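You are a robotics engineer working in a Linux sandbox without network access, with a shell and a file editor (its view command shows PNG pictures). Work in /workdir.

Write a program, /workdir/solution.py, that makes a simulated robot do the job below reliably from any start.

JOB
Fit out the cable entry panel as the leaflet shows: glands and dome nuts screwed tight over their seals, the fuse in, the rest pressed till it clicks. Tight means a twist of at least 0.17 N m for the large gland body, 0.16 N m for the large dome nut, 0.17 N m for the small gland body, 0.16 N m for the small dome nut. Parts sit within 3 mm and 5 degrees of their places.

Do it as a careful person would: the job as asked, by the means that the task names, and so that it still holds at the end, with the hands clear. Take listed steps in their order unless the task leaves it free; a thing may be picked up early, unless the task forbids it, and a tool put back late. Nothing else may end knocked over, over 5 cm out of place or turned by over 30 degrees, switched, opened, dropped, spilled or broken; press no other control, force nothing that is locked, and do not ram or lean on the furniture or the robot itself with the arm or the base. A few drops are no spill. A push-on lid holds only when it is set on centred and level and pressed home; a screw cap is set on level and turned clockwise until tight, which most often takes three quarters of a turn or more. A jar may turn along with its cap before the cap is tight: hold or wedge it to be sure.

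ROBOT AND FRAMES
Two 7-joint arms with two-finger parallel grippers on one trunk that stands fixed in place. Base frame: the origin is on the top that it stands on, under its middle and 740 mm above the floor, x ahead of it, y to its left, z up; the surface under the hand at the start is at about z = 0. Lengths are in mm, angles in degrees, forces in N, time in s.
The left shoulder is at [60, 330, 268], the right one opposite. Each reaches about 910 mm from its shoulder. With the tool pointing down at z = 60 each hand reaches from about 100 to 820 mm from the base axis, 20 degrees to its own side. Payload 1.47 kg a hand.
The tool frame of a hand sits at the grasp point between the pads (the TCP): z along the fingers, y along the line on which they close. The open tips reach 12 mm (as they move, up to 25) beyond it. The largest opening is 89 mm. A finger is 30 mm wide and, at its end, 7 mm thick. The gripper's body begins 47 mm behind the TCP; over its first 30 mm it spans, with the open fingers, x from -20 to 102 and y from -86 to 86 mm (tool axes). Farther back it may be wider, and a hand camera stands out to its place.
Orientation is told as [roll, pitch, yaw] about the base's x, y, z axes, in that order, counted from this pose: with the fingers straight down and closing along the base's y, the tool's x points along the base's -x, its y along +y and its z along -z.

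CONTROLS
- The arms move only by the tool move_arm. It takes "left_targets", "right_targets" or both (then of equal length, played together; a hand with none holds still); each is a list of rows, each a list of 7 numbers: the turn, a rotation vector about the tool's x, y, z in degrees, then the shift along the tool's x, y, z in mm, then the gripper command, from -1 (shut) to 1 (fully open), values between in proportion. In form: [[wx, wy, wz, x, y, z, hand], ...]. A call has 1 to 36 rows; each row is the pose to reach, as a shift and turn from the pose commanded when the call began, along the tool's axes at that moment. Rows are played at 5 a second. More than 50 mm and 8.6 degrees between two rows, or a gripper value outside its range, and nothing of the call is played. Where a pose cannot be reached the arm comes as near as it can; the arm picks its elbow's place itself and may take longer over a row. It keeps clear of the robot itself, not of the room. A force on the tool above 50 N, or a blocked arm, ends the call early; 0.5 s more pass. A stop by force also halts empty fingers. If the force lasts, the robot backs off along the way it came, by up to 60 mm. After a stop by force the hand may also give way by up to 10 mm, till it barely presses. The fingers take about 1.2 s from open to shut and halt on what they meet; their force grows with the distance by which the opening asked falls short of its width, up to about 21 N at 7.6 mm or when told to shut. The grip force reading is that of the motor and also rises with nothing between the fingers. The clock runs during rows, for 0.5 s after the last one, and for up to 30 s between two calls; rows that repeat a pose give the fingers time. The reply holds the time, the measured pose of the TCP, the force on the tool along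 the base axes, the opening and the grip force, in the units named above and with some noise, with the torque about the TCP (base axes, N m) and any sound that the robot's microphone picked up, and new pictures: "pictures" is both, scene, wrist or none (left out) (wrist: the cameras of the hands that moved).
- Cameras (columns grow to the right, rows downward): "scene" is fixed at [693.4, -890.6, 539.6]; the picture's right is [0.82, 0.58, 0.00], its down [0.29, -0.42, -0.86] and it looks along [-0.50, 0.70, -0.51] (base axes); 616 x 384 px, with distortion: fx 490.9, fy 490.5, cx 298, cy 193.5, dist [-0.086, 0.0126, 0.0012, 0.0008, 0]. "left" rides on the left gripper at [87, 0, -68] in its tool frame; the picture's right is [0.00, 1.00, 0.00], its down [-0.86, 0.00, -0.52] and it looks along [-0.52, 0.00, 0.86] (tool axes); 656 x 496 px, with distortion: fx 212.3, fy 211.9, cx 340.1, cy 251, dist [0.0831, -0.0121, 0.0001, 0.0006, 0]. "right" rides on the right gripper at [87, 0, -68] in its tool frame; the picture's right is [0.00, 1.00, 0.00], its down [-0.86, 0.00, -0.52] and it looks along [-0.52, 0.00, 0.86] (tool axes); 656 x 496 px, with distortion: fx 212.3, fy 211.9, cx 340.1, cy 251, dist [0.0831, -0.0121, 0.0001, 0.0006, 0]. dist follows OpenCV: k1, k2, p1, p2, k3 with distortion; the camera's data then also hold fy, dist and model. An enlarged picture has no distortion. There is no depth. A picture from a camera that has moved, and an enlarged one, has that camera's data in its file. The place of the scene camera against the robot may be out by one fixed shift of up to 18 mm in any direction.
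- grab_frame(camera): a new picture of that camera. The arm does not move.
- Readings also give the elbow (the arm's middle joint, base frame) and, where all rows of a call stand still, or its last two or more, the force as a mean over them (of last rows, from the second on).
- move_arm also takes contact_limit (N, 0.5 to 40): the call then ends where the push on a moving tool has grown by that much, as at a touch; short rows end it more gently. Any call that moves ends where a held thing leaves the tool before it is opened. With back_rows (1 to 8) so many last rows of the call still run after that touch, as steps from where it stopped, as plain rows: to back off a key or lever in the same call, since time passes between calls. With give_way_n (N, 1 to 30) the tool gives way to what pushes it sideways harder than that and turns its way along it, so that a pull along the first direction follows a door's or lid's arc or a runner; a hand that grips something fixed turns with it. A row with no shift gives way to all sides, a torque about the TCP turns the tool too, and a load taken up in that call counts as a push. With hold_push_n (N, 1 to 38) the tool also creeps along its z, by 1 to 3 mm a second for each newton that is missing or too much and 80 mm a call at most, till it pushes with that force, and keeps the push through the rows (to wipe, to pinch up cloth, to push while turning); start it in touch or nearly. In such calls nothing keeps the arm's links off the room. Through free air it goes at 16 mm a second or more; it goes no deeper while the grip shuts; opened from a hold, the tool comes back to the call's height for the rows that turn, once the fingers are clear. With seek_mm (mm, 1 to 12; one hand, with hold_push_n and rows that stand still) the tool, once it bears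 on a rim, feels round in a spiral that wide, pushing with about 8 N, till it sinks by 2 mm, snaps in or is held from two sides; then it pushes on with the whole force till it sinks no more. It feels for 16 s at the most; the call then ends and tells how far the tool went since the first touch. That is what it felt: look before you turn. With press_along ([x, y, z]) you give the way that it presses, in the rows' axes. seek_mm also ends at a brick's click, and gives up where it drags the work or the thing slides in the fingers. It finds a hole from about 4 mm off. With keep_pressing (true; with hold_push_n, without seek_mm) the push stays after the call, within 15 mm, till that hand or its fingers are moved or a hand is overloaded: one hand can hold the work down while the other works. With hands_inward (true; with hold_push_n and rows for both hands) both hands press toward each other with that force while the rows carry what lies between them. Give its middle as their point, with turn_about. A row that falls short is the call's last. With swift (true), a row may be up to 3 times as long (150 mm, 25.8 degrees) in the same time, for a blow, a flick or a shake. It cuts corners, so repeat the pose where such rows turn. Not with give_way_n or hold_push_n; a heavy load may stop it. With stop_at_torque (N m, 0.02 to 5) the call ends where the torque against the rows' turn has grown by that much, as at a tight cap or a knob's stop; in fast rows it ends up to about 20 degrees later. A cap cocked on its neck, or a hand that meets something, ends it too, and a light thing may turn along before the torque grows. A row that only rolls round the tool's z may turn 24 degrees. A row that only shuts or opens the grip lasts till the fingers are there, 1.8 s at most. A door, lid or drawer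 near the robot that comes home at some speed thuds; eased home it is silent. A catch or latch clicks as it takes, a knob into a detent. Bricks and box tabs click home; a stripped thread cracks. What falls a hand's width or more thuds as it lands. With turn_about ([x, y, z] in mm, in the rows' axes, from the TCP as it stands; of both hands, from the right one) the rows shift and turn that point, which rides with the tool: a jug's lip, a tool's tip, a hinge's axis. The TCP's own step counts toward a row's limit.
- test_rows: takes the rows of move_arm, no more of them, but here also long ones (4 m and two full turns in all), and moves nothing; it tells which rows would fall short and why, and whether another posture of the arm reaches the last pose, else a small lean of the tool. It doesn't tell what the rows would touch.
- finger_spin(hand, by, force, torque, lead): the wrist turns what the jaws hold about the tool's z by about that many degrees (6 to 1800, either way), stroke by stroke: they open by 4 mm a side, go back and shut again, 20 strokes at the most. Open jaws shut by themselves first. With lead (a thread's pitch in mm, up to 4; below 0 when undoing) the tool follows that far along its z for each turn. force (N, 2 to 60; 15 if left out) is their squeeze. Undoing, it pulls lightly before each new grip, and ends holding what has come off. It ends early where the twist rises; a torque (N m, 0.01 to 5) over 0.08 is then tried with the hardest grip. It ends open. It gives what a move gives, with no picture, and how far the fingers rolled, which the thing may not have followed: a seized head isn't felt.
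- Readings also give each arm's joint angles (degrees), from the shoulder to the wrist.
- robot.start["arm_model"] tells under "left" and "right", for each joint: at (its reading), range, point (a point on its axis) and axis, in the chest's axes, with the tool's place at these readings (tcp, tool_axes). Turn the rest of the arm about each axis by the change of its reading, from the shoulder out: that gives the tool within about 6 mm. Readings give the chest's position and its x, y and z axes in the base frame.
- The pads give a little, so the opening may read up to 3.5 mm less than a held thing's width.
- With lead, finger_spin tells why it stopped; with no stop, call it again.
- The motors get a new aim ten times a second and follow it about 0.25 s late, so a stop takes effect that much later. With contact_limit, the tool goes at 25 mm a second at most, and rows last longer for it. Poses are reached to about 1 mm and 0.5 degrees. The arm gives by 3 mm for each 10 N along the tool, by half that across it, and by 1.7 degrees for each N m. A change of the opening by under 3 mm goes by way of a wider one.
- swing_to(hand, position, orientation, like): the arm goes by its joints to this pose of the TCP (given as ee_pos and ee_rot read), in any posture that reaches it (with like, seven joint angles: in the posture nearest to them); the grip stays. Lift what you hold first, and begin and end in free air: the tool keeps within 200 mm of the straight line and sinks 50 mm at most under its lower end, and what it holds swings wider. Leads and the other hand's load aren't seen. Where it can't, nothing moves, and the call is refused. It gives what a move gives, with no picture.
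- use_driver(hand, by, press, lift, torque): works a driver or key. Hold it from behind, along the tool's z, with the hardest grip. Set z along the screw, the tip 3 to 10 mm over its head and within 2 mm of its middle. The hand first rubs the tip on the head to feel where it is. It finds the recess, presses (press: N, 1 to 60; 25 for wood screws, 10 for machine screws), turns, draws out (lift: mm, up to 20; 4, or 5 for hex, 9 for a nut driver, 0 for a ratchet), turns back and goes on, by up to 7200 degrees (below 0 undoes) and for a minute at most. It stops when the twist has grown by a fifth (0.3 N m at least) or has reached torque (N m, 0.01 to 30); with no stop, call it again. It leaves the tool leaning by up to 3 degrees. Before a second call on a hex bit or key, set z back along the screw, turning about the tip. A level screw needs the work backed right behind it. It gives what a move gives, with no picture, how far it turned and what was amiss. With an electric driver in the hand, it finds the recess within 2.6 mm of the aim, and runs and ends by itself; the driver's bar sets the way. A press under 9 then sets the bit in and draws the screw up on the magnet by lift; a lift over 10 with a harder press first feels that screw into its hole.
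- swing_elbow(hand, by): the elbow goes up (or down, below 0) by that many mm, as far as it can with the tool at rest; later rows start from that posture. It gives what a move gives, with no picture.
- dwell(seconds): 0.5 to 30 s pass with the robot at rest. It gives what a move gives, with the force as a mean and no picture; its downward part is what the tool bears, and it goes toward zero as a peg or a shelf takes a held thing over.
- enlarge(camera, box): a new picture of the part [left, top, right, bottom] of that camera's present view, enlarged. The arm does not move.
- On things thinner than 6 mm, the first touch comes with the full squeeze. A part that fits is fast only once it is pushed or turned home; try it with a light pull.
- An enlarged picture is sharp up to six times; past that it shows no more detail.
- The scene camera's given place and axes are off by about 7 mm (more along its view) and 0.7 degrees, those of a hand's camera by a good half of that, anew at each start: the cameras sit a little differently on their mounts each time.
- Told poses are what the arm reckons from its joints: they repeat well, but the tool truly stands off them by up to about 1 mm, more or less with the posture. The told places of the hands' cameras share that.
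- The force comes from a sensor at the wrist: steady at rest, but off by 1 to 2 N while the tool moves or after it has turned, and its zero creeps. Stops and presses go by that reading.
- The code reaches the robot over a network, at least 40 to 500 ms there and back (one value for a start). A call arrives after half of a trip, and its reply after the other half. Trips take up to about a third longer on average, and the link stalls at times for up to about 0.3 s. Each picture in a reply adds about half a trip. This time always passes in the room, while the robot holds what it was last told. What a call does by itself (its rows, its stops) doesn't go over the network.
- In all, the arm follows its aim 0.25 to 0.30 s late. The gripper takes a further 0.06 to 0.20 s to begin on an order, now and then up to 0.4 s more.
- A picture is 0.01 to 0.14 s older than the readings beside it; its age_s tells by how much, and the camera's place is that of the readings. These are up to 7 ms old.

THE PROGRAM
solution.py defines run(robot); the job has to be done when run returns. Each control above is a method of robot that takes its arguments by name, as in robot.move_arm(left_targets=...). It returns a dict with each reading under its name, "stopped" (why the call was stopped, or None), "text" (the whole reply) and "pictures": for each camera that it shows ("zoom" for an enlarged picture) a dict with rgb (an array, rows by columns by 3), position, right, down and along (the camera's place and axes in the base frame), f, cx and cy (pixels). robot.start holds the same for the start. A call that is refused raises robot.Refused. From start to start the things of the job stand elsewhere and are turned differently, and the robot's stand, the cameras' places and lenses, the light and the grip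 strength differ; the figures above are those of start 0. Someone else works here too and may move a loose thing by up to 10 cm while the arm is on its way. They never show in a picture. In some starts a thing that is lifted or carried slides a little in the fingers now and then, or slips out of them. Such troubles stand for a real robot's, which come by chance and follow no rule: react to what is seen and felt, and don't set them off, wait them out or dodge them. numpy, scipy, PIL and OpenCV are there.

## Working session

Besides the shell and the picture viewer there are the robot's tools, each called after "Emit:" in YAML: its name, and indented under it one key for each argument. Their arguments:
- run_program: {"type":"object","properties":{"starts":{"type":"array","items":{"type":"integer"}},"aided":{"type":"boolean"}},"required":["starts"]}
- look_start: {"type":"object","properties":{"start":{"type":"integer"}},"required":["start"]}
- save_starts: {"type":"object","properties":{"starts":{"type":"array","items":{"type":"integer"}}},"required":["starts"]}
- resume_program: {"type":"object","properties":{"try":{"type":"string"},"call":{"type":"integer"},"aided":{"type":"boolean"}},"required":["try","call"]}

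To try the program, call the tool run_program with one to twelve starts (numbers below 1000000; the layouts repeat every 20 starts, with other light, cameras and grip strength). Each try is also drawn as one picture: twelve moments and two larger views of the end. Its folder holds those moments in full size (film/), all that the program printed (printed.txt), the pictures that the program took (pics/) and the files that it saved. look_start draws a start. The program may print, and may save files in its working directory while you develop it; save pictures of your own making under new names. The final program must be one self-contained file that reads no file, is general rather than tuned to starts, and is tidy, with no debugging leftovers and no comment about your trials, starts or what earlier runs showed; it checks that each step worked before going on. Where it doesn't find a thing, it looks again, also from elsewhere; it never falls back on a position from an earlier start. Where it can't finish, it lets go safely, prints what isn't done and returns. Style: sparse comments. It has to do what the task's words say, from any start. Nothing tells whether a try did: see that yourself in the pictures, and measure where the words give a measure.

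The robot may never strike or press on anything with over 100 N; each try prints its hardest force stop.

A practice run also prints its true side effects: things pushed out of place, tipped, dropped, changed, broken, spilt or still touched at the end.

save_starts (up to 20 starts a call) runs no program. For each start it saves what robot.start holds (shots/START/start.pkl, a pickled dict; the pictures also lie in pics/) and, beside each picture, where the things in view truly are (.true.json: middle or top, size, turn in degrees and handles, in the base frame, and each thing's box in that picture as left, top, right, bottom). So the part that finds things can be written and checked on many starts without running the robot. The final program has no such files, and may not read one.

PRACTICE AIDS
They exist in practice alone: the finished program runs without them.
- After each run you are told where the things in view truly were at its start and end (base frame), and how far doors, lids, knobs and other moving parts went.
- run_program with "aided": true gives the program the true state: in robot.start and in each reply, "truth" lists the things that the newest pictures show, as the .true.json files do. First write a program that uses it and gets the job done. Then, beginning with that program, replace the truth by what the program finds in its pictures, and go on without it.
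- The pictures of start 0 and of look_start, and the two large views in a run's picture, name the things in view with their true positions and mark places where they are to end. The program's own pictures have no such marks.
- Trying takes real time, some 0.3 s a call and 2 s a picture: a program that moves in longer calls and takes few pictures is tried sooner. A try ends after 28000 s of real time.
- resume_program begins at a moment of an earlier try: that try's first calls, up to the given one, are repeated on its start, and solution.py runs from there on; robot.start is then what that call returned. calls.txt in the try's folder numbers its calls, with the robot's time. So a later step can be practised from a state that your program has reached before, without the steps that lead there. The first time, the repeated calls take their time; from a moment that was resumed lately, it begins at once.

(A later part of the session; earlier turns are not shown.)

```bash
cd /workdir && cat src/g_arm.py src/g_table.py src/h_cell.py
```

```text
# ---------------------------------------------------------------- arm

class Arm:
    """One arm, moved in the base frame. It keeps track of the commanded pose, from which rows count."""

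    def __init__(self, robot, side):
        self.robot, self.side = robot, side
        self.sign = 1 if side == "left" else -1
        self.shoulder = np.array([60.0, 330.0 * self.sign, 0.0])
        self.sounds = []
        self.read(robot.start)
        self.asked = self.opening
        self.aim, self.fixes = self.pose, 1
        self.lens = View(robot.start["pictures"][side])
        self.seat = self.pose.inverse() @ self.lens.told
        self.mount = np.zeros(7)

    def read(self, reply):
        def reading(name):
            return np.array(reply[f"{self.side}_{name}"], float)
        self.pose = Pose(reading("ee_pos"), turn("xyz", reading("ee_rot")) @ DOWN)
        self.force, self.moment = reading("contact_force"), reading("moment")
        self.opening, self.joints = float(reading("opening")), reading("joint angles")
        self.stopped = reply["stopped"] or ""
        self.short = "out of reach" in reply["text"]
        for line in reply["text"].splitlines():
            if line.startswith("heard:"):
                self.sounds += re.findall(r"[a-z]+", line[6:])
        keep("reply", self, reply)

    def azimuth(self, point):
        return bearing(point - self.shoulder)

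    def twist(self, pose):
        """The hand's turn on the arm: 0 with the camera on the side away from the shoulder."""
        return wrap(pose.yaw - self.azimuth(pose.p) - 180)

    def wound(self):
        wrist = self.sign * self.joints[6]
        return wrist + wrap(self.twist(self.aim) - wrist)

    def posed(self, point, twist):
        return hanging(point, self.azimuth(point) + 180 + twist)

    def rows(self, poses, opening=None):
        grip = np.clip((self.asked if opening is None else opening) / 44.4 - 1, -1, 1)
        rows, last = [], np.zeros(3)
        for pose in poses:
            step = self.aim.inverse() @ pose
            vector = spin_of(step.R)
            last = min((vector + 360 * k * unit(vector) for k in (0, -1, 1)), key=lambda v: np.linalg.norm(v - last))
            rows.append([*map(float, last), *map(float, step.p), float(grip)])
        return rows

    def reaches(self, poses, opening=None):
        poses = poses[::-1][::len(poses) // 24 + 1][::-1]
        try:
            reply = self.robot.test_rows(**{f"{self.side}_targets": self.rows(poses, opening)})
        except self.robot.Refused:
            return False
        return "fall short" not in reply["text"]

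    def play(self, poses, **options):
        self.read(self.robot.move_arm(**{f"{self.side}_targets": self.rows(poses)}, pictures="none", **options))
        path, self.aim = [self.aim] + poses, poses[-1]
        trace("   move", len(poses), options, self)
        if self.short or "hold_push_n" in options:
            self.aim, self.fixes = self.pose, 0
        elif self.stopped:
            path = [a.toward(b, share) for a, b in zip(path, path[1:]) for share in np.linspace(0, 1, 12)]
            self.aim, self.fixes = min(path, key=self.pose.apart), min(self.fixes, 1)
        return not (self.stopped or self.short)

    def line(self, goal, step=45.0, start=None):
        start = self.aim if start is None else start
        angle = np.linalg.norm(spin_of(start.R.T @ goal.R))
        count = int(np.ceil(max(np.linalg.norm(goal.p - start.p) / step, angle / 8, 1e-3)))
        return [start.toward(goal, k / count) for k in range(1, count + 1)]

    def follow(self, poses, **options):
        return all(self.play(poses[k:k + 36], **options) for k in range(0, len(poses), 36))

    def glide(self, poses):
        """Moves through free air, settles, and corrects the idea of the commanded pose by the reading."""
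        if not self.follow(poses + poses[-1:]):
            return False
        self.fixes = min(self.fixes + 1, 6)
        self.aim = self.aim.toward(self.pose, 1 / self.fixes)
        return True

    def go(self, goal, step=45.0):
        for _ in range(3):
            if self.glide(self.line(goal, step)):
                return True
            if "left the tool" not in self.stopped:
                break
        return False

    def jaws(self, opening):
        self.asked = opening
        self.play([self.aim])

    def lower(self, depth, limit, step=1.0):
        """Goes straight down. False if it met more than limit newtons on the way."""
        poses = self.line(self.aim.shifted(-depth * UP), step)
        return self.follow(poses + poses[-1:], contact_limit=limit)

    def lift(self, height, step=30.0):
        return self.go(self.aim.shifted(height * UP), step)

    def roll(self, angle, lead=0.0, rate=23.0, rest=0, **options):
        """Turns the hand clockwise, as seen from above, sinking by lead mm a turn."""
        shares = np.linspace(0, 1, int(np.ceil(abs(angle) / rate)) + 1)[1:]
        poses = [self.aim @ level(lead * angle / 360 * share * UP, angle * share) for share in shares]
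        return self.follow(poses + poses[-1:] * rest, **options)

    def view_of(self, picture):
        view = View(picture, self.mount, self.lens.table)
        # The camera's place is taken from the hand's, so that what is seen and what is moved share one frame.
        view.hand = Pose(self.pose.p, view.told.R @ self.seat.R.T)
        view.told = view.hand @ self.seat
        view.remount(self.mount)
        view.fingers = [block(view.hand, *corners) for corners in finger_blocks(self.opening)]
        keep("picture", self, picture, view)
        return view

    def picture(self):
        return self.view_of(self.robot.grab_frame(camera=self.side)["pictures"][self.side])

    def close_up(self, points):
        """An enlarged picture that takes in these points."""
        self.lens.told = self.pose @ self.seat
        self.lens.remount(self.mount)
        pixels = np.clip(np.nan_to_num(self.lens.project(points)), 0, self.lens.size - 1)
        half = np.clip((pixels.max(0) - pixels.min(0)) / 2, [55, 42], self.lens.size / 2)
        middle = np.clip((pixels.max(0) + pixels.min(0)) / 2, half, self.lens.size - half)
        box = [float(value) for value in np.r_[middle - half, middle + half]]
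        return self.view_of(self.robot.enlarge(camera=self.side, box=box)["pictures"]["zoom"])


# ---------------------------------------------------------------- what stands on the table

CELL = 2.0
RACK = Shape(prism(0, 16, rectangle(60, 20)), period=180)
SOCKETS = ([-40, 0, 4], [0, 0, 4], [40, 0, 4])


class Thing:
    """A loose thing as seen from high up, with the parts that it has turned out not to be."""

    def __init__(self, foot, radius, tone, doubt):
        self.foot, self.radius, self.tone, self.doubt = foot, radius, tone, doubt
        self.is_not = set()

    def box(self):
        return column(level(self.foot), self.radius + 3, 37 if self.foot[2] else 32)

    def unlike(self, part):
        racked = part.shape.height > 30.5
        size = 0 if self.foot[2] else abs(self.radius - 0.45 * part.shape.across(0)) / 6
        return tone_gap(self.tone, part.tone) + size + (racked != bool(self.foot[2])) + self.doubt


def tone_gap(a, b):
    return np.linalg.norm(np.subtract(a, b) / [0.5, 0.25, 0.25])


def rack_box(rack):
    return block(rack, [-60, -20, 0], [60, 20, 15.8])


def shroud(box):
    """Points all round a box."""
    ring = polygon(1, 24) @ turn("z", 7.5)[:2, :2]
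    ring = box.rounding * ring + np.sign(ring) * (box.half[:2] - box.rounding)
    return box.pose(np.vstack([at_height(ring, z) for z in np.linspace(-1, 1, 12) * box.half[2]]))


def blind(view, boxes):
    """A picture that is NaN where the boxes are in the way, and 0 elsewhere."""
    mask = np.zeros(view.size[::-1], np.uint8)
    for box in boxes:
        pixels = view.project(shroud(box))
        pixels = pixels[np.isfinite(pixels).all(1)]
        if len(pixels) > 2:
            cv2.fillConvexPoly(mask, cv2.convexHull(np.clip(pixels, -3000, 3000).astype(np.int32)), 1)
    return np.where(cv2.dilate(mask, np.ones((3, 3))), np.nan, 0).astype(np.float32)


def disc(radius):
    return cv2.getStructuringElement(cv2.MORPH_ELLIPSE, (2 * round(radius / CELL) + 1,) * 2)


def find_rack(taken, places):
    """The block with three sockets: the best match of its rectangle in the map of taken places."""
    offsets = at_height(grid(*[np.arange(-37, 38) * CELL] * 2), 0)
    best, best_score = None, 0.6
    for yaw in np.arange(0, 180, 3.0):
        gap = distance(block(level([0, 0, 0], yaw), [-60, -20, -99], [60, 20, 99]), offsets).reshape(75, 75)
        inside, border = gap < -1, (gap > 1) & (gap < 11)
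        scores = cv2.filter2D(taken, -1, (inside / inside.sum() - border / border.sum()).astype(np.float32))
        if scores.max() > best_score:
            best, best_score = level(places[np.unravel_index(scores.argmax(), scores.shape)] * [1, 1, 0], yaw), scores.max()
    trace("rack", best, best_score)
    return best


def take_stock(views, boxes, middle):
    """Carves away all places where some view shows bare table. Returns the rack and the things that are left."""
    steps = np.arange(-500, 501, CELL)
    places = at_height(grid(middle[0] + steps, middle[1] + steps), 10).reshape(len(steps), len(steps), 3)
    blinds = [blind(view, boxes + view.fingers) for view in views]
    seen = np.array([view.at(view.matter + mask, places) for view, mask in zip(views, blinds)])
    taken = np.nan_to_num(np.fmin.reduce(seen)) > 0.4
    taken &= (np.linalg.norm(places - middle, axis=2) < 500) & (places[..., 0] > -90)
    for box in boxes:
        taken[taken] = distance(box, places[taken]) > 3
    taken = ndimage.binary_fill_holes(cv2.morphologyEx(taken.astype(np.uint8), cv2.MORPH_CLOSE, disc(4)))
    tones = [view.tones + mask[..., None] for view, mask in zip(views, blinds)]

    def thing_at(foot, radius, z):
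        points = foot + at_height(np.vstack([polygon(0.55 * radius, 12), polygon(0.8 * radius, 12)]), z)
        samples = np.vstack([view.at(tone, points) for view, tone in zip(views, tones)] + [np.zeros(3)])
        doubt = max(0.0, np.linalg.norm(foot - middle) - 380, 20 - foot[0]) / 60
        return Thing(foot, radius, np.nanmedian(samples, axis=0), doubt)

    things = []
    rack = find_rack(taken.astype(np.float32), places)
    if rack is not None:
        things += [thing_at(rack(socket), radius, 30) for socket, radius in zip(SOCKETS, (8, 3, 8))]
        taken &= distance(rack_box(rack), places) > 5
    depth = cv2.GaussianBlur(ndimage.distance_transform_edt(taken) * CELL, (0, 0), 1)
    while depth.max() > 4 and len(things) < 60:
        peak = np.unravel_index(depth.argmax(), depth.shape)
        radius, reach = depth[peak] + 0.7, np.linalg.norm(places - places[peak], axis=2)
        centre = places[(reach < radius + 4) & taken].mean(0)
        things.append(thing_at(centre * [1, 1, 0], radius, 12))
        depth[reach < radius + 9] = 0
    return rack, things


# ---------------------------------------------------------------- the work place

MAX_TWIST = 165.0
SURVEY = [(430, -10, 0), (430, -55, 0), (430, -90, 0), (430, 35, 0)]


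class Cell:
    """The working arm with what it knows of its surroundings."""

    def __init__(self, robot):
        self.robot = robot
        self.arm = self.panel = self.leaflet = self.rack = None
        self.things = []
        self.fitted = []

    def fixtures(self):
        return TRUNK + fixture_boxes(self.panel) + leaflet_boxes(self.leaflet)

    def boxes(self, without=None):
        """All obstacles, but for one loose thing or what is fitted in one hole."""
        boxes = self.fixtures() + [thing.box() for thing in self.things if thing is not without]
        boxes += [column(pose, part.shape.radius, part.shape.height) for part, pose in self.fitted if part.hole != without]
        return boxes if self.rack is None else boxes + [rack_box(self.rack)]

    def look(self, points, without=None):
        """A close-up of the points that knows what may hide them."""
        view = self.arm.close_up(points)
        boxes = view.fingers + ([] if self.rack is None else [rack_box(self.rack)])
        view.screens = [solid_of(box) for box in boxes + fixture_boxes(self.panel.shifted(-0.6 * UP))[:2]]
        for part, pose in self.fitted:
            if part is not without and np.linalg.norm(pose.p - points.mean(0)) < 90:
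                view.screens += part.shape.placed(pose)
        return view

    def handiest(self, hands, opening, without=None, twist=None):
        """The hand poses that leave room all round, in order of how much, and of how little the wrist must turn."""
        arm, boxes, points = self.arm, self.boxes(without), hand_points(opening)
        gaps = np.min([clearances(boxes, [hand.shifted(z * UP) for hand in hands], points) for z in (0, 40, 90)], axis=0)
        twists = np.array([arm.twist(hand) for hand in hands])
        cost = (np.clip(8 - gaps, 0, None) ** 2).sum(0) + np.abs(twists - (arm.wound() if twist is None else twist)) / 40
        cost += np.clip(np.abs(twists) - 135, 0, None) / 5 if twist is None else 0
        # The robot itself refuses what would touch its own body.
        possible = (gaps[len(TRUNK):].min(0) > 0.3) & (np.abs(twists) <= MAX_TWIST)
        return [hands[k] for k in np.argsort(cost) if possible[k]]

    def routes(self, goal):
        """Ways to a hanging pose, lowest first: up, across straight or in an arc, and down."""
        arm = self.arm
        start, twists = arm.aim, (arm.wound(), arm.twist(goal))
        radii = [np.linalg.norm((pose.p - arm.shoulder)[:2]) for pose in (start, goal)]
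        azimuths = [arm.azimuth(pose.p) for pose in (start, goal)]
        lowest = max(start.p[2], goal.p[2])
        shares = np.linspace(0, 1, 200)
        for z in [lowest] + [z for z in (125, 150, 190, 250, 330) if z > lowest + 10]:
            straight = at_height((start.p + shares[:, None] * (goal.p - start.p))[:, :2], z)
            angles = np.radians(np.interp(shares, [0, 1], azimuths))
            ways = [straight]
            for pull in (0, 70, 140):
                radius = np.interp(shares, [0, 1], radii) - pull * np.sin(np.pi * shares)
                ways.append(arm.shoulder + at_height(radius[:, None] * np.c_[np.cos(angles), np.sin(angles)], z))
            for way in ways:
                if np.linalg.norm((way - arm.shoulder)[:, :2], axis=1).min() < min(*radii, 230) - 15:
                    continue
                twist = np.interp(shares, [0, 1], twists)
                yaws = np.degrees(np.arctan2(*(way - arm.shoulder).T[1::-1])) + twist
                cost = np.maximum(np.linalg.norm(np.diff(way, axis=0), axis=1) / 45, np.abs(np.diff(yaws)) / 8)
                cost = np.r_[0, np.cumsum(cost + 1e-6)]
                marks = np.interp(np.linspace(0, cost[-1], int(cost[-1]) + 2), cost, shares)
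                across = [arm.posed(np.array([np.interp(mark, shares, axis) for axis in way.T]),
                                    np.interp(mark, shares, twist)) for mark in marks]
                up = arm.line(across[0]) if z > start.p[2] + 3 else []
                down = arm.line(goal, start=across[-1]) if z > goal.p[2] + 0.01 else []
                yield up, across[1:], down

    def way_to(self, goal, load=None, onward=None):
        """The first clear way to the goal from which the arm can also go on straight to the onward pose."""
        arm, boxes = self.arm, self.boxes()
        points = hand_points(arm.opening) if load is None else np.vstack([hand_points(arm.opening), load])
        ends = clearances(boxes, [arm.aim, goal], points).min(1)
        margins = np.minimum(12.0, ends - 0.25 * np.abs(ends) - 0.5)
        sequel = [] if onward is None else arm.line(onward, start=goal)
        refusals = 0
        for up, across, down in self.routes(goal):
            poses = up + across + down
            between = [a.toward(b, 0.5) for a, b in zip([arm.aim] + poses, poses)]
            if (clearances(boxes, poses + between, points).min(1) >= margins).all():
                if arm.reaches(poses + sequel):
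                    trace("  way to", goal.p, arm.twist(goal), "at", across[0].p[2])
                    return poses
                refusals += 1
                if refusals > 5:
                    break
        trace("  no way to", goal.p, arm.twist(goal), refusals)
        return None

    def travel(self, goal, onward=None):
        way = self.way_to(goal, onward=onward)
        return way is not None and self.arm.glide(way)

    def overhead(self, radius, azimuth, twist):
        """Swings high above everything to a survey pose and takes a picture."""
        arm = self.arm
        arm.go(Pose(np.r_[arm.aim.p[:2], max(arm.aim.p[2], 340.0)], arm.aim.R))
        goal = arm.posed(arm.shoulder + level([0, 0, 340], arm.sign * azimuth)([radius, 0, 0]), twist)
        for up, across, down in self.routes(goal):
            if arm.reaches(up + across + down):
                arm.glide(up + across + down)
                break
        return arm.picture()

    def choose_arm(self):
        """Takes the arm nearer to the panel and lifts the other out of the way."""
        arms = [Arm(self.robot, side) for side in ("left", "right")]
        panel = find_panel([View(picture) for picture in self.robot.start["pictures"].values()])
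        for arm in arms:
            arm.go(Pose(np.r_[arm.aim.p[:2], 380.0], arm.aim.R))
        for twist in (0, 90, -90):
            if panel is None:
                for arm in arms:
                    arm.roll(arm.wound() - twist, rest=1)
                scene = View(self.robot.grab_frame(camera="scene")["pictures"]["scene"])
                panel = find_panel([arm.picture() for arm in arms] + [scene])
        if panel is None:
            raise Trouble("the panel was not found")
        self.arm, idle = sorted(arms, key=lambda arm: np.linalg.norm(panel.p - arm.shoulder))
        outward = unit((idle.aim.p - idle.shoulder) * [1, 1, 0])
        idle.go(Pose(idle.shoulder + 330 * outward + 780 * UP, spin(90 * np.cross(outward, UP)) @ idle.aim.R))

    def get_bearings(self):
        """Finds panel and leaflet and calibrates the hand camera on the panel's holes."""
        arm = self.arm
        arm.jaws(0)
        views = [self.overhead(*pose) for pose in SURVEY]
        arm.lens.table = np.median([view.table_colour() for view in views], axis=0)
        for view in views:
            view.table = arm.lens.table
        for extra in ((360, -30, 90), (360, -30, -90), None):
            self.panel = find_panel(views)
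            if self.panel is not None:
                arm.mount, self.panel, support = calibrate(views, self.panel)
                self.leaflet = find_leaflet(views, self.panel)
                if self.leaflet is not None and support > 0.4:
                    break
            if extra is None:
                raise Trouble("the panel and the leaflet could not be made out")
            views.append(self.overhead(*extra))
        corners = self.panel(at_height(rectangle(118, 68), 0))
        for z in (135, 170):
            near = []
            for twist in (-135, -45, 45, 135):
                goal = arm.posed(self.panel.p, twist)
                if self.travel(arm.posed(np.r_[goal([-50, 0, 0])[:2], z], twist)):
                    near.append(arm.close_up(corners))
            arm.mount, self.panel, support = calibrate(views + near, self.panel)
            if len(near) > 2 and support > 0.6:
                for view in views:
                    view.remount(arm.mount)
                return self.take_in(views)
        raise Trouble("the hand camera could not be calibrated")

    def take_in(self, views):
        self.rack, self.things = None, []
        self.rack, self.things = take_stock(views, self.boxes(), self.panel.p)
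        trace("stock", len(self.things), [(thing.foot[:2].round(), round(thing.radius)) for thing in self.things])

    def survey(self, poses):
        self.arm.lift(max(0.0, 340 - self.arm.aim.p[2]), 45)
        self.arm.jaws(0)
        self.take_in([self.overhead(*pose) for pose in poses])
```

```bash
cd /workdir && cat src/i_job.py src/z_run.py dev/hooks.py dev/mode.py dev/build.sh
```

```text
# ---------------------------------------------------------------- the job

PITCH = 1.5
TIGHT = 0.36
OTHER_SURVEY = [(330, 30, 60), (330, -20, 60), (330, -65, 60), (380, -100, -40), (520, -45, -90), (520, 0, -60)]


class Setback(Exception):
    """A step went wrong in a way that starting over with the part may mend."""


def tone_of(shape, pose, view):
    top = shape.solids[-1].high
    return np.nanmedian(view.at(view.tones, pose(around(top * [0.85, 0.85, 1], 1.5)[0])), axis=0)


def recognise(part, view, foot, reach):
    """The pose of the part if it stands upright near this place, and how well it agrees with the view."""
    shape, steps = part.shape, np.linspace(-reach, reach, 2 * int(reach / 0.9) + 1)
    poses = [level(foot, yaw) for yaw in np.arange(0, shape.period or 1, 6)]
    pose, _ = search(shape, [view], poses, grid(steps, steps, [0]), 0.7)
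    pose, support = refine(shape, [view], pose, [2, 2, 0.5, 0, 0, 4 if shape.period else 0])
    return pose, support if tone_gap(tone_of(shape, pose, view), part.tone) < 1.6 else 0.0


class Job(Cell):
    def __init__(self, robot):
        super().__init__(robot)
        self.held = self.origin = None
        self.width = 0.0

    # ------------------------------------------------------------ fetching

    def hover(self, thing, part):
        """Brings the camera as nearly over the thing as it can go and looks at it."""
        arm = self.arm
        width = part.shape.across(0)
        grip = thing.foot + (part.tips + tip_reach(width)) * UP
        hands = self.handiest([arm.posed(grip, twist) for twist in range(-165, 166, 15)], width + 12, thing)
        others = [arm.posed(grip, twist) for twist in (0, 60, -60, 120, -120)]
        for hand in hands[:4] + others:
            for offset, z in ((87, 125), (87, 175), (45, 135), (45, 200)):
                goal = Pose(np.r_[hand([-offset, 0, 0])[:2], z], hand.R)
                clear = clearances(self.boxes(), [goal], hand_points(arm.opening)).min() > 12
                if clear and abs(arm.twist(goal) - arm.twist(hand)) < 60 and self.travel(goal):
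                    side = 66 if thing.radius < 4 else 36
                    return self.look(thing.foot + grid([-side, side], [-side, side], [0, 32]))
        return None

    def examine(self, thing, part):
        """The part's pose and the view of it if the thing is that part. Notes what else it is or is not."""
        view = self.hover(thing, part)
        thing.is_not.add(part.name)
        if view is None:
            return None, None
        reach = 9.0
        if thing.foot[2] and thing.radius < 4:
            steps = np.arange(-6, 6.1)
            rack, _ = search(RACK, [view], [self.rack @ level([0, 0, 0], yaw) for yaw in range(-4, 5)],
                             grid(steps, steps, [0]), 1.0)
            thing.foot, reach = rack(SOCKETS[1]), 2.0
        done = [fitted.name for fitted, _ in self.fitted]
        kin = [other for other in PARTS if other.name not in done and other.kind != "fuse"
               and tone_gap(other.tone, part.tone) < 0.6 and part.kind != "fuse"] or [part]
        results = [recognise(other, view, thing.foot, reach) for other in kin]
        best = int(np.argmax([support for _, support in results]))
        pose, support = results[best]
        trace(" examine", thing.foot, [(other.name, result[1]) for other, result in zip(kin, results)], truth(kin[best], pose))
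        keep("case", "high", part.name, thing.foot)
        if support < 0.4:
            return None, None
        thing.foot, thing.radius = np.r_[pose.p[:2], thing.foot[2]], kin[best].shape.radius - 2
        thing.is_not, thing.doubt = {other.name for other in PARTS if other is not kin[best]}, -5.0
        return (pose, view) if kin[best] is part else (None, view)

    def find(self, part):
        """Goes through the likely things; surveys the table anew when they turn out to be elsewhere."""
        for survey in (None, SURVEY, OTHER_SURVEY):
            if survey:
                self.survey(survey)
            for thing in sorted(self.things, key=lambda thing: thing.unlike(part))[:6]:
                if part.name not in thing.is_not and thing.unlike(part) < 3.5:
                    pose, view = self.examine(thing, part)
                    if pose is not None:
                        return thing, pose, view
                    if view is None and not survey:
                        break
        raise Trouble(f"the {part.name} was not found standing on the table")

    def grips(self, part, pose, thing):
        """Hand poses for gripping the part, best first, each with the yaw that the part then takes in the fingers."""
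        shape = part.shape
        squares = {0: [range(0, 360, 15)], 60: [range(0, 360, 60)], 360: [(0, 180), (90, 270)]}[shape.period]
        for skews in ((0,), (-10, 10), (-20, 20)) if shape.period else ((0,),):
            for angles in squares:
                width = shape.across(angles[0])
                point = np.r_[pose.p[:2], thing.foot[2] + part.tips + tip_reach(width)]
                opening = shape.across(angles[0] + skews[0]) + 11
                hands = [hanging(point, pose.yaw + angle + skew) for angle in angles for skew in skews]
                for hand in self.handiest(hands, opening, thing):
                    angle = min(angles, key=lambda angle: abs(wrap(hand.yaw - pose.yaw - angle)))
                    seated = hanging(self.hole(part).p, self.panel.yaw + angle)
                    if shape.period < 360 or abs(self.arm.twist(seated)) < MAX_TWIST - 5:
                        yield hand, angle, width, opening

    def fetch(self, part):
        arm, shape = self.arm, part.shape
        thing, pose, high = self.find(part)
        for hand, angle, width, opening in self.grips(part, pose, thing):
            rise = shape.height + 12 - part.tips
            if abs(arm.asked - opening) > 1:
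                arm.jaws(opening)
            if self.travel(hand.shifted(rise * UP), onward=hand):
                break
        else:
            raise Trouble(f"the {part.name} is out of reach")
        low = self.look(shape.box(pose, 5))
        spread = [1.5, 1.5, 0.7, 0, 0, 2 if shape.period else 0]
        pose, _ = refine(shape, [high, low], pose, spread)
        still, support = refine(shape, [low], pose, [0.6, 0.6, 0.3, 0, 0, spread[5] / 2])
        trace(" low", support, still.p - pose.p, truth(part, still))
        keep("case", "low", part.name, tuple(pose))
        if support < 0.3:
            raise Setback("it is no longer where it was seen")
        hand = Pose(np.r_[still.p[:2], hand.p[2]], hand.R)
        arm.go(hand.shifted((rise - 8) * UP))
        if not arm.lower(arm.aim.p[2] - hand.p[2], 6, 3):
            arm.lift(rise)
            raise Setback("the fingers met something beside it")
        arm.jaws(0)
        arm.play([arm.aim])
        if not -4 < arm.opening - width < 1.5 or arm.opening < 1.5:
            arm.jaws(opening)
            arm.lift(rise)
            raise Setback("the fingers did not close on it")
        held = arm.pose.inverse() @ level(still.p, arm.pose.yaw - angle)
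        self.held, self.origin, self.width = Pose(held.p * [1, 0, 1], held.R), thing, width
        self.things.remove(thing)

    # ------------------------------------------------------------ bringing it to its place

    def hole(self, part):
        return self.panel @ level([*HOLES[part.hole][0], 0])

    def check_grip(self):
        if self.arm.opening < max(self.width - 5, 1.5):
            self.held = None
            raise Setback("it slipped out of the fingers")

    def carry(self, part, poses):
        """Takes the held part to the first of these poses that it can, about 10 mm over its opening."""
        arm = self.arm
        for _ in range(3):
            for pose in poses:
                hand = pose @ self.held.inverse()
                above = hand.shifted((part.entry + 10 - part.seat) * UP)
                way = self.way_to(above, self.held(part.shape.corners), hand)
                if way is not None:
                    break
            else:
                raise Trouble(f"the place of the {part.name} is out of reach")
            arrived = arm.glide(way)
            self.check_grip()
            if arrived:
                return pose
        raise Setback("the arm was stopped on the way")

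    def seats(self, part):
        """The ways in which the part can sit in its place, handiest first."""
        arm, hole = self.arm, self.hole(part)
        point = np.r_[hole.p[:2], part.seat]
        if part.shape.period == 360:
            return [level(point, hole.yaw)]
        offset = level([0, 0, 0]) @ Pose(np.zeros(3), DOWN) @ self.held
        poses = [level(point, arm.posed(point, twist).yaw + offset.yaw) for twist in range(-150, 151, 15)]
        hands = [pose @ self.held.inverse() for pose in poses]
        hands = self.handiest(hands, self.width + 10, part.hole, 150 if part.shape.period else None)
        return [hand @ self.held for hand in hands]

    def line_up(self, part, seat):
        """Measures the part in the fingers and the opening under it in one view. Returns the seat as seen."""
        arm, shape = self.arm, part.shape
        stack = [(other, pose) for other, pose in self.fitted if other.hole == part.hole]
        base, base_pose = stack[0] if stack else (None, self.hole(part))
        socket = base.shape if stack else Shape(prism(-0.02, 0, HOLES[part.hole][1]))
        points = np.vstack([shape.box(arm.pose @ self.held, 4), socket.box(base_pose, 2)])
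        view = self.look(points, base)
        guess = view.hand @ self.held
        middle = guess([0, 0, shape.height / 2])
        ray = unit(middle - view.pose.p)
        frame = Pose(middle, np.c_[np.cross(view.hand.R[:, 1], ray), view.hand.R[:, 1], ray])
        pose, support = refine(shape, [view], guess, [1, 0.6, 0, 0.7, 1.5, 0.7], frame=frame)
        trace(" in hand", support, view.hand.R.T @ (pose.p - guess.p), spin_of(view.hand.R.T @ pose.R @ guess.R.T @ view.hand.R), truth(part, pose))
        keep("case", "held", part.name, (tuple(self.held), tuple(base_pose)))
        self.held = view.hand.inverse() @ pose
        view.screens += shape.placed(pose)
        found, support = refine(socket, [view], base_pose, [0.5, 0.5, 0, 0, 0, 2 if socket.period else 0], (1, 0.6, 0.4))
        trace(" socket", support, found.p - base_pose.p, found.p - self.hole(part).p)
        return level(np.r_[(found.p if support > 0.3 else seat.p)[:2], part.seat], seat.yaw)

    def foot_height(self):
        return (self.arm.pose @ self.held).p[2]

    def insert(self, part):
        """Lowers the held part into or onto its place, as far as it goes without turning. Returns its seat."""
        arm = self.arm
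        stop, slack = {"body": (5, 1.5), "nut": (5, 0.8), "seal": (1, 2), "snap": (0, 2.5), "fuse": (3, 3)}[part.kind]
        seat = self.carry(part, self.seats(part))
        for attempt in range(4):
            seat = self.line_up(part, seat)
            hand = seat @ self.held.inverse()
            arm.go(hand.shifted((part.entry + 3 - part.seat) * UP))
            arm.sounds.clear()
            arm.lower(arm.aim.p[2] - hand.p[2] - stop + 1.5, 8 if part.kind in ("seal", "snap") else 4.5)
            trace(" inserted", self.foot_height() - part.seat - stop, arm.sounds)
            if self.foot_height() > part.seat + stop + slack and part.kind != "fuse":
                arm.play([arm.aim] * 2, hold_push_n=8, seek_mm=2 + attempt)
                trace(" sought", self.foot_height() - part.seat - stop, arm.sounds, (arm.pose @ self.held).p - seat.p)
            self.check_grip()
            if self.foot_height() < part.seat + stop + slack:
                return seat
            arm.go(hand.shifted((part.entry + 10 - part.seat) * UP), 10)
            self.check_grip()
        raise Setback("it does not go into its place")

    def let_go(self, rest):
        """Takes the push off the part and opens the fingers."""
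        arm = self.arm
        push = arm.force[2] - rest[2]
        if push > 3:
            arm.play([arm.aim.shifted(max(1.2, 0.3 * push) * UP)] * 2)
        arm.jaws(self.width + 10)
        self.held = None

    # ------------------------------------------------------------ making it fast

    def inspect(self, part, guess, rises, yaws=(0,)):
        """The pose of a part in its place, which may stand higher or be turned; None if it is not there."""
        shape = part.shape
        view = self.look(np.vstack([shape.box(guess.shifted(rise * UP), 4) for rise in (min(rises), max(rises))]))
        poses = [guess @ level([0, 0, 0], yaw) for yaw in yaws]
        pose, _ = search(shape, [view], poses, np.outer(rises, UP), 0.5)
        pose, support = refine(shape, [view], pose, [0.25, 0.25, 1.5, 0, 0, 3 if shape.period else 0], (1, 0.6, 0.4))
        trace(" inspect", support, pose, "proud", pose.p[2] - part.seat, truth(part, pose))
        keep("case", "placed", part.name, tuple(guess))
        return pose if support > 0.3 else None

    def wind(self, part, seat):
        """With open fingers, turns the hand back and sets it square on the flats. Returns the part's pose."""
        arm = self.arm
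        foot = arm.aim.p[2] - part.tips - tip_reach(self.width)
        guess = level(np.r_[seat.p[:2], foot], arm.aim.yaw)
        arm.roll(-60 * ((155 - arm.wound()) // 60), rest=1)
        pose = self.inspect(part, guess, np.arange(-3, 5, 0.4), range(-30, 30, 4))
        if pose is None:
            raise Setback("it is not in its place")
        yaw = arm.aim.yaw + wrap(pose.yaw - arm.aim.yaw, 60) - 0.5
        yaw -= 60 * (arm.wound() + yaw - arm.aim.yaw > MAX_TWIST)
        arm.go(hanging(np.r_[seat.p[:2], pose.p[2] + part.tips + tip_reach(self.width)], yaw))
        return pose

    def tighten(self, part):
        """Turns on in small steps with the hardest grip until the twist at rest shows that it is tight."""
        arm = self.arm
        arm.play([arm.aim] * 2)
        rest = arm.moment[2]
        arm.jaws(0)
        for _ in range(12):
            arm.roll(1.0 if part.kind == "body" else 3.0, PITCH, rest=2)
            if arm.moment[2] - rest >= TIGHT:
                return True
        return False

    def screw(self, part, seat):
        arm = self.arm
        start = arm.aim @ self.held
        turns = [level(-PITCH * angle / 360 * UP, -angle) for angle in range(8, 121, 8)]
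        arm.play([start @ step @ self.held.inverse() for step in turns], stop_at_torque=0.5)
        arm.jaws(self.width + 11)
        self.held = None
        resisted = False
        for _ in range(14):
            pose = self.wind(part, seat)
            proud = pose.p[2] - part.seat
            tight = resisted and self.tighten(part)
            if not tight:
                arm.jaws(self.width - 3)
                stroke = min(arm.wound() + 150, 300)
                resisted = not arm.roll(stroke, PITCH, 23 if proud > 2 else 9, rest=1, stop_at_torque=0.25)
                resisted |= arm.opening > self.width + 1.5
            arm.jaws(self.width + 11)
            if tight:
                if proud > 1.8:
                    raise Trouble(f"the {part.name} binds before it is down")
                return level(seat.p, arm.pose.yaw)
        raise Trouble(f"the {part.name} does not get tight")

    def press(self, part, seat, force):
        """Presses the top of the part with the finger tips."""
        arm = self.arm
        opening = max(0.0, 2 * np.linalg.norm(part.shape.solids[-1].high[:, :2], axis=1).min() - 11)
        arm.jaws(opening)
        top = part.seat + part.shape.height + tip_reach(opening)
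        arm.lower(arm.aim.p[2] - top + 5, force)
        trace(" pressed", arm.pose.p[2] - top, arm.sounds)

    def clicked(self):
        sounds = [sound for sound in self.arm.sounds if sound in ("snap", "pop")]
        return sounds[-1:] == ["snap"]

    def seat_it(self, part, seat, rest):
        """Lets go of a part that is pushed in, and presses it until it is seen and heard to be home."""
        arm = self.arm
        self.let_go(rest)
        above = hanging(np.r_[seat.p[:2], part.seat + part.shape.height + 14 + tip_reach(0)], arm.aim.yaw)
        for force in (10, 18, 28, None):
            arm.go(above, 15)
            pose = self.inspect(part, seat, np.arange(-3, 10, 0.4))
            if pose is None:
                raise Setback("it is not in its place")
            if pose.p[2] - part.seat < 1.5 and (part.kind != "snap" or self.clicked()):
                return seat
            if force:
                self.press(part, seat, force)
        raise Trouble(f"the {part.name} does not go home")

    def fit(self, part):
        for _ in range(5):
            try:
                trace("=====", part.name)
                self.fetch(part)
                rest = self.arm.force
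                seat = self.insert(part)
                pose = self.screw(part, seat) if part.kind in ("body", "nut") else self.seat_it(part, seat, rest)
                self.fitted.append((part, pose))
                self.arm.lift(max(0.0, part.seat + part.shape.height + 40 - self.arm.aim.p[2]))
                return
            except Setback as setback:
                trace("SETBACK", part.name, setback)
                print(f"{part.name}: {setback}; trying again")
                self.put_back(part)
                self.survey(SURVEY)
        raise Trouble(f"the {part.name} could not be fitted")

    def put_back(self, part):
        """Sets a held part down where it came from."""
        arm = self.arm
        if self.held is None:
            return
        for twist in (0, 45, -45, 90, -90, 135, -135):
            pose = level(self.origin.foot, arm.posed(self.origin.foot, twist).yaw)
            hand = pose @ self.held.inverse()
            way = self.way_to(hand.shifted(40 * UP), self.held(part.shape.corners), hand)
            if way is not None and self.handiest([hand], self.width + 10) and arm.glide(way):
                arm.lower(42, 5, 2)
                arm.jaws(self.width + 10)
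                self.held = None
                arm.lift(50)
                return
        raise Trouble(f"the {part.name} could not be put down")


def run(robot):
    robot = Spy(robot)  # dev
    job = Job(robot)
    try:
        job.choose_arm()
        job.get_bearings()
        keep("setup", job)
        for part in chosen(robot):
            job.fit(part)
    except (Trouble, robot.Refused) as trouble:
        trace("TROUBLE", trouble)
        print(f"Stopped: {trouble}")
    if job.arm is not None:
        job.arm.lift(max(0.0, 220 - job.arm.aim.p[2]))
    done = [part.name for part, _ in job.fitted]
    missing = [part.name for part in PARTS if part.name not in done]
    print("Not done: " + ", ".join(missing) if missing else "The panel is fitted out.")
    keep("end", job)


# ---- dev hooks
import pickle, builtins, time
LOG=open('log.txt','w'); DEV={'t':0,'truth':{},'n':0,'data':[]}
def fmt(x):
    if isinstance(x,Arm):
        a=x; ex=[l[:130] for l in DEV.get('text','').split('\n') if not l.startswith(('left_','right_','t:','chest','left joints','right joints','stopped','stops so'))]
        return f"p{fmt(a.pose.p)} e{fmt(a.pose.p-a.aim.p)} yaw{a.pose.yaw%360:.1f} F{fmt(a.force)} M{a.moment[2]:.2f} o{a.opening} q7 {a.joints[6]} {a.stopped[:18]+a.stopped[28:90]} {ex or ''}"
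    if isinstance(x,Pose): return f"<{fmt(x.p)} y{wrap(x.yaw):.1f} t{min(x.tilt,180-x.tilt):.1f}>"
    if isinstance(x,(np.ndarray,np.floating,float)): return str(np.round(np.asarray(x,float),2).tolist()).replace(', ',',')
    if isinstance(x,(list,tuple)): return '['+','.join(fmt(v) for v in x)+']'
    if isinstance(x,dict): return '{'+','.join(f'{k}:{fmt(v)}' for k,v in x.items())+'}' if x else ''
    return str(x)
def trace(*a): builtins.print(f"{DEV['t']:.0f}",*map(fmt,a),file=LOG,flush=True)
def keep(kind,*a):
    if kind=='reply':
        r=a[1]; DEV['t']=r['t']; DEV['text']=r['text']
        for t in r.get('truth') or []: DEV['truth'][t['name']]=t
    if kind=='picture':
        DEV['n']+=1; DEV['last']=dict(a[1],position=a[2].told.p); DEV['arm']=a[0]; DEV['view']=a[2]
    if kind=='case':
        pickle.dump(dict(zip(('tag','name','extra'),a),picture=DEV['last'],mount=DEV['arm'].mount,table=DEV['arm'].lens.table,hand=tuple(DEV['view'].hand),opening=DEV['arm'].opening,truth=DEV['truth'].get(a[1]),t=DEV['t']),open('cases.pkl','ab'))
    if kind=='setup':
        c=a[0]; arm=c.arm
        pickle.dump(dict(mount=arm.mount,panel=tuple(c.panel),leaflet=tuple(c.leaflet),truth=dict(DEV['truth']),side=arm.side,table=arm.lens.table,opening=0),open('setup.pkl','wb'))
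    if kind=='end' and 'END' in globals(): END(a[0])
def truth(part,pose):
    t=DEV['truth'].get(part.name)
    if not t or DEV.get('seen',{}).get(part.name)!=DEV['n']: return ''
    h=t['size'][2]; e=pose([0,0,h/2])-t['centre']
    return f"TRUTH e{fmt(e)} foot{t['foot_top_z'][0]} yaw{t['yaw']} eyaw{wrap(pose.yaw-t['yaw'],part.shape.period or 1e-9):.1f} tilt{t['tilt']}"
class Spy:
    def __init__(s,r): s.r=r; s.start=r.start; s.Refused=r.Refused
    def __getattr__(s,n):
        f=getattr(s.r,n)
        def g(**k):
            r=f(**k)
            for t in r.get('truth') or []: DEV['truth'][t['name']]=t; DEV.setdefault('seen',{})[t['name']]=DEV['n']+(n in('enlarge','grab_frame'))
            if n=='test_rows' and 'fall short' in r['text']: trace('   test:',r['text'][:150])
            return r
        return g
def chosen(robot):
    k=int(round(abs(robot.start['left_ee_pos'][2])*10))%4
    trace('MODE',k)
    return [[PARTS[i] for i in (0,2,4)],[PARTS[i] for i in (1,3,5)],PARTS[6:],PARTS[6:]][k]
#!/bin/bash
# build.sh [experiment.py]
cd /workdir; cat src/[a-y]_*.py dev/hooks.py dev/mode.py ${1:-src/z_run.py} > solution.py; python3 -c "import ast;ast.parse(open('solution.py').read())"
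```

```bash
cd /workdir && ls runs | tail -20 && grep -v '   move' runs/019_start10/log.txt | cut -c1-260 | tail -70
```

```text
016_start15
016_start6
017_start0
017_start1
017_start11
017_start14
017_start17
017_start4
017_start9
018_start10
018_start2
018_start3
019_start10
019_start12
019_start13
019_start2
019_start3
019_start5
019_start6
019_start8
142  inspect 0.62 <[246.27,48.52,29.43] y-134.6 t0.0> proud 1.43 TRUTH e[0.27,0.52,-0.07] foot29.0 yaw-135.0 eyaw0.4 tilt0
144 ===== fuse holder
144   way to [219.04,-8.65,125.0] 54.46 at 125.0
146  examine [304.62,-24.32,4.0] [[fuse holder,0.99]] TRUTH e[0.53,0.66,-0.55] foot4.0 yaw-156.0 eyaw-0.0 tilt0
147   way to [304.53,-27.34,71.65] 55.62 at 124.9
149  low 0.94 [0.02,0.06,0.02] TRUTH e[0.55,0.83,-0.43] foot4.0 yaw-156.0 eyaw-0.0 tilt0
154   way to [248.42,122.1,102.63] 45.02 at 125.0
157  in hand 0.72 [-0.36,-0.14,-0.15] [-0.69,-0.79,-0.02] TRUTH e[-0.14,0.56,-0.19] foot55.0 yaw-159.0 eyaw-0.0 tilt0
157  socket 0.7 [0.15,-0.12,0.0] [0.15,-0.12,0.0]
160  inserted 18.73 []
165  sought -0.26 [snap] [0.06,0.51,-0.26]
168  inspect 0.93 <[248.61,122.0,25.1] y-2.8 t0.0> proud 0.1 TRUTH e[-0.39,-0.0,-0.4] foot25.0 yaw-160.0 eyaw-0.0 tilt0
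169 ===== white grommet
169   way to [108.22,-113.75,125.0] 52.92 at 125.0
171  examine [182.89,-158.4,0.0] [[small gland body,0.25],[small dome nut,0.55],[white grommet,0.87]] TRUTH e[0.47,0.53,0.12] foot0.0 yaw-104.0 eyaw-0.0 tilt0
173   way to [182.47,-158.47,53.62] 45.93 at 125.07
175  low 0.86 [0.04,-0.05,0.06] TRUTH e[0.5,0.43,0.44] foot0.0 yaw-104.0 eyaw-0.0 tilt0
180   way to [209.15,84.96,88.26] -14.99 at 125.0
184  in hand 0.1 [0.41,-0.38,0.41] [-0.0,-0.05,0.0] TRUTH e[0.67,0.1,-3.88] foot58.0 yaw-149.0 eyaw0.0 tilt0
184  socket 0.64 [0.2,-0.04,0.0] [0.2,-0.04,0.0]
188  inserted 1.63 []
190  inspect 0.84 <[209.1,85.23,39.9] y-43.7 t0.0> proud 1.9 TRUTH e[0.1,0.23,0.4] foot39.0 yaw-154.0 eyaw-0.0 tilt0
196  pressed 0.26 [snap]
197  inspect 0.87 <[209.34,85.42,38.87] y-43.7 t0.0> proud 0.87 TRUTH e[0.34,0.42,0.37] foot38.0 yaw-153.0 eyaw-0.0 tilt0
198 ===== fuse
198   way to [247.5,41.82,125.0] -18.76 at 125.0
200  examine [266.98,-44.48,4.0] [[fuse,0.72]] TRUTH e[-0.44,0.57,0.01] foot4.0 yaw-156.0 eyaw-0.0 tilt0
202   way to [267.56,-43.43,72.15] -14.07 at 124.85
204  low 0.8 [-0.01,0.07,-0.02] TRUTH e[-0.0,1.03,0.22] foot4.0 yaw-156.0 eyaw-0.0 tilt0
209   way to [248.72,122.0,114.28] -15.01 at 125.0
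211  in hand 0.8 [-0.04,-0.21,-0.12] [0.27,0.26,-0.02] TRUTH e[-0.01,0.26,0.22] foot65.0 yaw-144.0 eyaw-0.0 tilt1
211  socket 0.97 [-0.03,0.21,0.0] [0.11,0.09,-20.0]
214  inserted 22.03 []
215  in hand 0.76 [-0.06,-0.04,0.01] [-0.78,-0.23,-0.01] TRUTH e[-0.43,0.41,0.82] foot66.0 yaw-143.0 eyaw0.0 tilt1
215  socket 0.96 [-0.2,0.32,0.0] [-0.06,0.2,-20.0]
218  inserted 22.24 []
220  in hand 0.6 [-0.04,-0.78,0.03] [-0.01,-0.22,0.0] TRUTH e[0.56,0.17,0.9] foot65.0 yaw-143.0 eyaw0.0 tilt1
220  socket 0.97 [-0.1,0.36,0.0] [0.05,0.24,-20.0]
222  inserted 22.92 []
223  in hand 0.52 [0.17,-0.2,0.09] [-0.76,0.37,-0.0] TRUTH e[0.35,0.73,0.63] foot65.0 yaw-143.0 eyaw-0.0 tilt1
223  socket 0.96 [-0.19,0.36,0.0] [-0.04,0.24,-20.0]
226  inserted 22.76 []
227 SETBACK fuse it does not go into its place
227   way to [272.16,-47.44,92.33] 108.9 at 125.0
259 rack <[266.98,-42.48,0.0] y27.0 t0.0> 0.78
259 stock 10 [[[231.0,-61.0],8],[[267.0,-42.0],3],[[303.0,-24.0],8],[[473.0,199.0],17],[[460.0,304.0],16],[[574.0,350.0],16],[[293.0,324.0],16],[[442.0,122.0],15],[[170.0,-80.0],10],[[473.0,360.0],7]]
259 ===== fuse
259   way to [311.71,32.14,125.0] -71.14 at 340.08
266  examine [267.98,-41.48,4.0] [[fuse,0.0]] TRUTH e[-4.09,5.39,-11.98] foot16.0 yaw-35.0 eyaw-0.0 tilt0
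288 rack <[264.98,-42.48,0.0] y27.0 t0.0> 0.78
288 stock 10 [[[229.0,-61.0],8],[[265.0,-42.0],3],[[301.0,-24.0],8],[[472.0,199.0],17],[[460.0,303.0],16],[[574.0,350.0],16],[[293.0,324.0],15],[[442.0,123.0],15],[[170.0,-80.0],10],[[473.0,360.0],7]]
288   way to [177.99,-40.7,125.0] 71.17 at 339.87
294  examine [266.98,-42.48,4.0] [[fuse,0.0]] TRUTH e[-2.91,4.72,-11.97] foot16.0 yaw-35.0 eyaw-0.0 tilt0
294   way to [218.44,-52.91,125.0] 86.7 at 125.0
296  examine [300.62,-24.32,4.0] [[fuse,0.18]] TRUTH e[36.52,23.16,-12.0] foot16.0 yaw-35.0 eyaw-0.0 tilt0
296   way to [149.51,-95.25,125.0] 101.55 at 125.0
298  examine [229.33,-60.64,4.0] [[fuse,0.24]] TRUTH e[-39.19,-11.91,-12.0] foot16.0 yaw-35.0 eyaw-0.0 tilt0
298   way to [600.1,267.21,125.0] 113.89 at 125.0
302  examine [574.29,350.29,0.0] [[fuse,0.0]] TRUTH e[305.54,398.71,-16.0] foot16.0 yaw-35.0 eyaw-0.0 tilt0
330 rack <[266.98,-42.48,0.0] y24.0 t0.0> 0.83
330 stock 15 [[[230.0,-59.0],8],[[267.0,-42.0],3],[[304.0,-26.0],8],[[472.0,199.0],17],[[575.0,350.0],16],[[292.0,323.0],15],[[461.0,303.0],15],[[442.0,121.0],15],[[-78.0,9.0],12],[[169.0,-81.0],11],[[547.0,-283.0],10],[[-63.0,23.0],8],[[473.0,360.0],8],[[532.
330   way to [311.71,32.14,125.0] -71.14 at 340.0
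335  examine [268.98,-43.48,4.0] [[fuse,0.0]] TRUTH e[-3.8,5.19,-11.98] foot16.0 yaw-35.0 eyaw-0.0 tilt0
335   way to [360.18,39.8,125.0] -86.61 at 125.12
337  examine [303.52,-26.22,4.0] [[fuse,0.25]] TRUTH e[34.89,22.85,-11.99] foot16.0 yaw-35.0 eyaw-0.0 tilt0
337   way to [310.11,-23.82,125.0] -101.58 at 125.0
339  examine [230.43,-58.75,4.0] [[fuse,0.28]] TRUTH e[-35.49,-10.03,-11.99] foot16.0 yaw-35.0 eyaw-0.0 tilt0
339   way to [593.81,434.64,125.0] -113.89 at 125.02
343  examine [574.54,349.8,0.0] [[fuse,0.0]] TRUTH e[304.67,397.38,-16.0] foot16.0 yaw-35.0 eyaw-0.0 tilt0
343 TROUBLE the fuse was not found standing on the table
```

```bash
cd /workdir && cat dev/vis.py; ls runs/019_start10 runs/019_start10/pics | head -80
```

```text
import sys,glob,pickle,json,time,os
import numpy as np
from PIL import Image
sys.path.insert(0,'/workdir/dev')
def fmt(x):
    if isinstance(x,(np.ndarray,np.floating,float)): return str(np.round(np.asarray(x,float),2).tolist()).replace(', ',',')
    if isinstance(x,(list,tuple)): return '['+','.join(fmt(v) for v in x)+']'
    return str(x)
QUIET=[False]
def trace(*a):
    if not QUIET[0]: print(*map(fmt,a))
def keep(*a,**k): pass
for f in sorted(glob.glob('/workdir/src/[a-y]_*.py')): exec(compile(open(f).read(),f,'exec'))
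def load(f):
    d=json.load(open(f.replace('.png','.json'))); d['rgb']=np.array(Image.open(f).convert('RGB')); return d
def canvas(v): return np.ascontiguousarray(np.clip(v.rgb,0,255).astype(np.uint8))
def dots(im,uv,c=(255,0,255),r=0):
    for u in uv:
        if np.isfinite(u).all() and abs(u).max()<5000: cv2.circle(im,(int(round(u[0])),int(round(u[1]))),r,c,-1)
def sheet(ims,cols,scale=1,out='/workdir/v/a.png'):
    h=max(i.shape[0] for i in ims); w=max(i.shape[1] for i in ims)
    ims=[np.pad(i,((0,h-i.shape[0]),(0,w-i.shape[1]),(0,0))) for i in ims]; ims+=[ims[0]*0]*(-len(ims)%cols)
    big=np.vstack([np.hstack(ims[i:i+cols]) for i in range(0,len(ims),cols)])
    if scale!=1: big=cv2.resize(big,None,fx=scale,fy=scale,interpolation=cv2.INTER_AREA if scale<1 else cv2.INTER_CUBIC)
    Image.fromarray(big).save(out)
def label(im,t,y=14): cv2.putText(im,t,(3,y),0,.5,(255,255,0),1,cv2.LINE_AA); return im
def cases(pattern):
    out=[]
    for f in sorted(glob.glob(f'/workdir/runs/{pattern}/cases.pkl')):
        with open(f,'rb') as h:
            while True:
                try: c=pickle.load(h)
                except EOFError: break
                c['run']=f.split('/')[-2]; c['hand']=Pose(*c['hand']); out.append(c)
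    return out
def view(c): return View(c['picture'],c['mount'],c['table'])
PART={p.name:p for p in PARTS}
SEAT=Pose(np.array([87,0,-68.]),np.array([[0,1,0],[-.857,0,-.515],[-.515,0,.857]]).T)
def tile(v,items,size=380,pad=1.5,mid=None,rad=None):
    sh,P=items[0]; im=canvas(v); mid=P([0,0,sh.height/2]) if mid is None else mid; c=v.project(mid); s=(rad or max(sh.radius,sh.height/2)*pad)/v.pixel_size(mid)
    A=np.array([[1,0,s-c[0]],[0,1,s-c[1]]])*size/2/s
    im=cv2.warpAffine(im,A,(size,size),flags=cv2.INTER_CUBIC); im=(255*(im/255.)**.7).astype(np.uint8)
    for (sh,P),col in zip(items,[(255,0,255),(255,255,0),(0,255,255)]): dots(im,v.project(P(sh.visible(P,v)[0]))@A[:,:2].T+A[:,2],col,1)
    return im
runs/019_start10:
calls.txt
cases.pkl
film
film.png
log.txt
pics
printed.txt
setup.pkl
solution.py

runs/019_start10/pics:
000_left.json
000_left.png
000_right.json
000_right.png
000_scene.json
000_scene.png
010_left.json
010_left.png
014_left.json
014_left.png
019_left.json
019_left.png
024_left.json
024_left.png
028_zoom.json
028_zoom.png
031_zoom.json
031_zoom.png
035_zoom.json
035_zoom.png
038_zoom.json
038_zoom.png
042_zoom.json
042_zoom.png
049_left.json
049_left.png
054_left.json
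054_left.png
059_left.json
059_left.png
064_left.json
064_left.png
068_zoom.json
068_zoom.png
072_zoom.json
072_zoom.png
080_zoom.json
080_zoom.png
087_zoom.json
087_zoom.png
092_zoom.json
092_zoom.png
095_zoom.json
095_zoom.png
099_zoom.json
099_zoom.png
104_zoom.json
104_zoom.png
112_zoom.json
112_zoom.png
119_zoom.json
119_zoom.png
123_zoom.json
123_zoom.png
128_zoom.json
128_zoom.png
136_zoom.json
136_zoom.png
143_zoom.json
143_zoom.png
147_zoom.json
147_zoom.png
152_zoom.json
152_zoom.png
159_zoom.json
159_zoom.png
165_zoom.json
165_zoom.png
```

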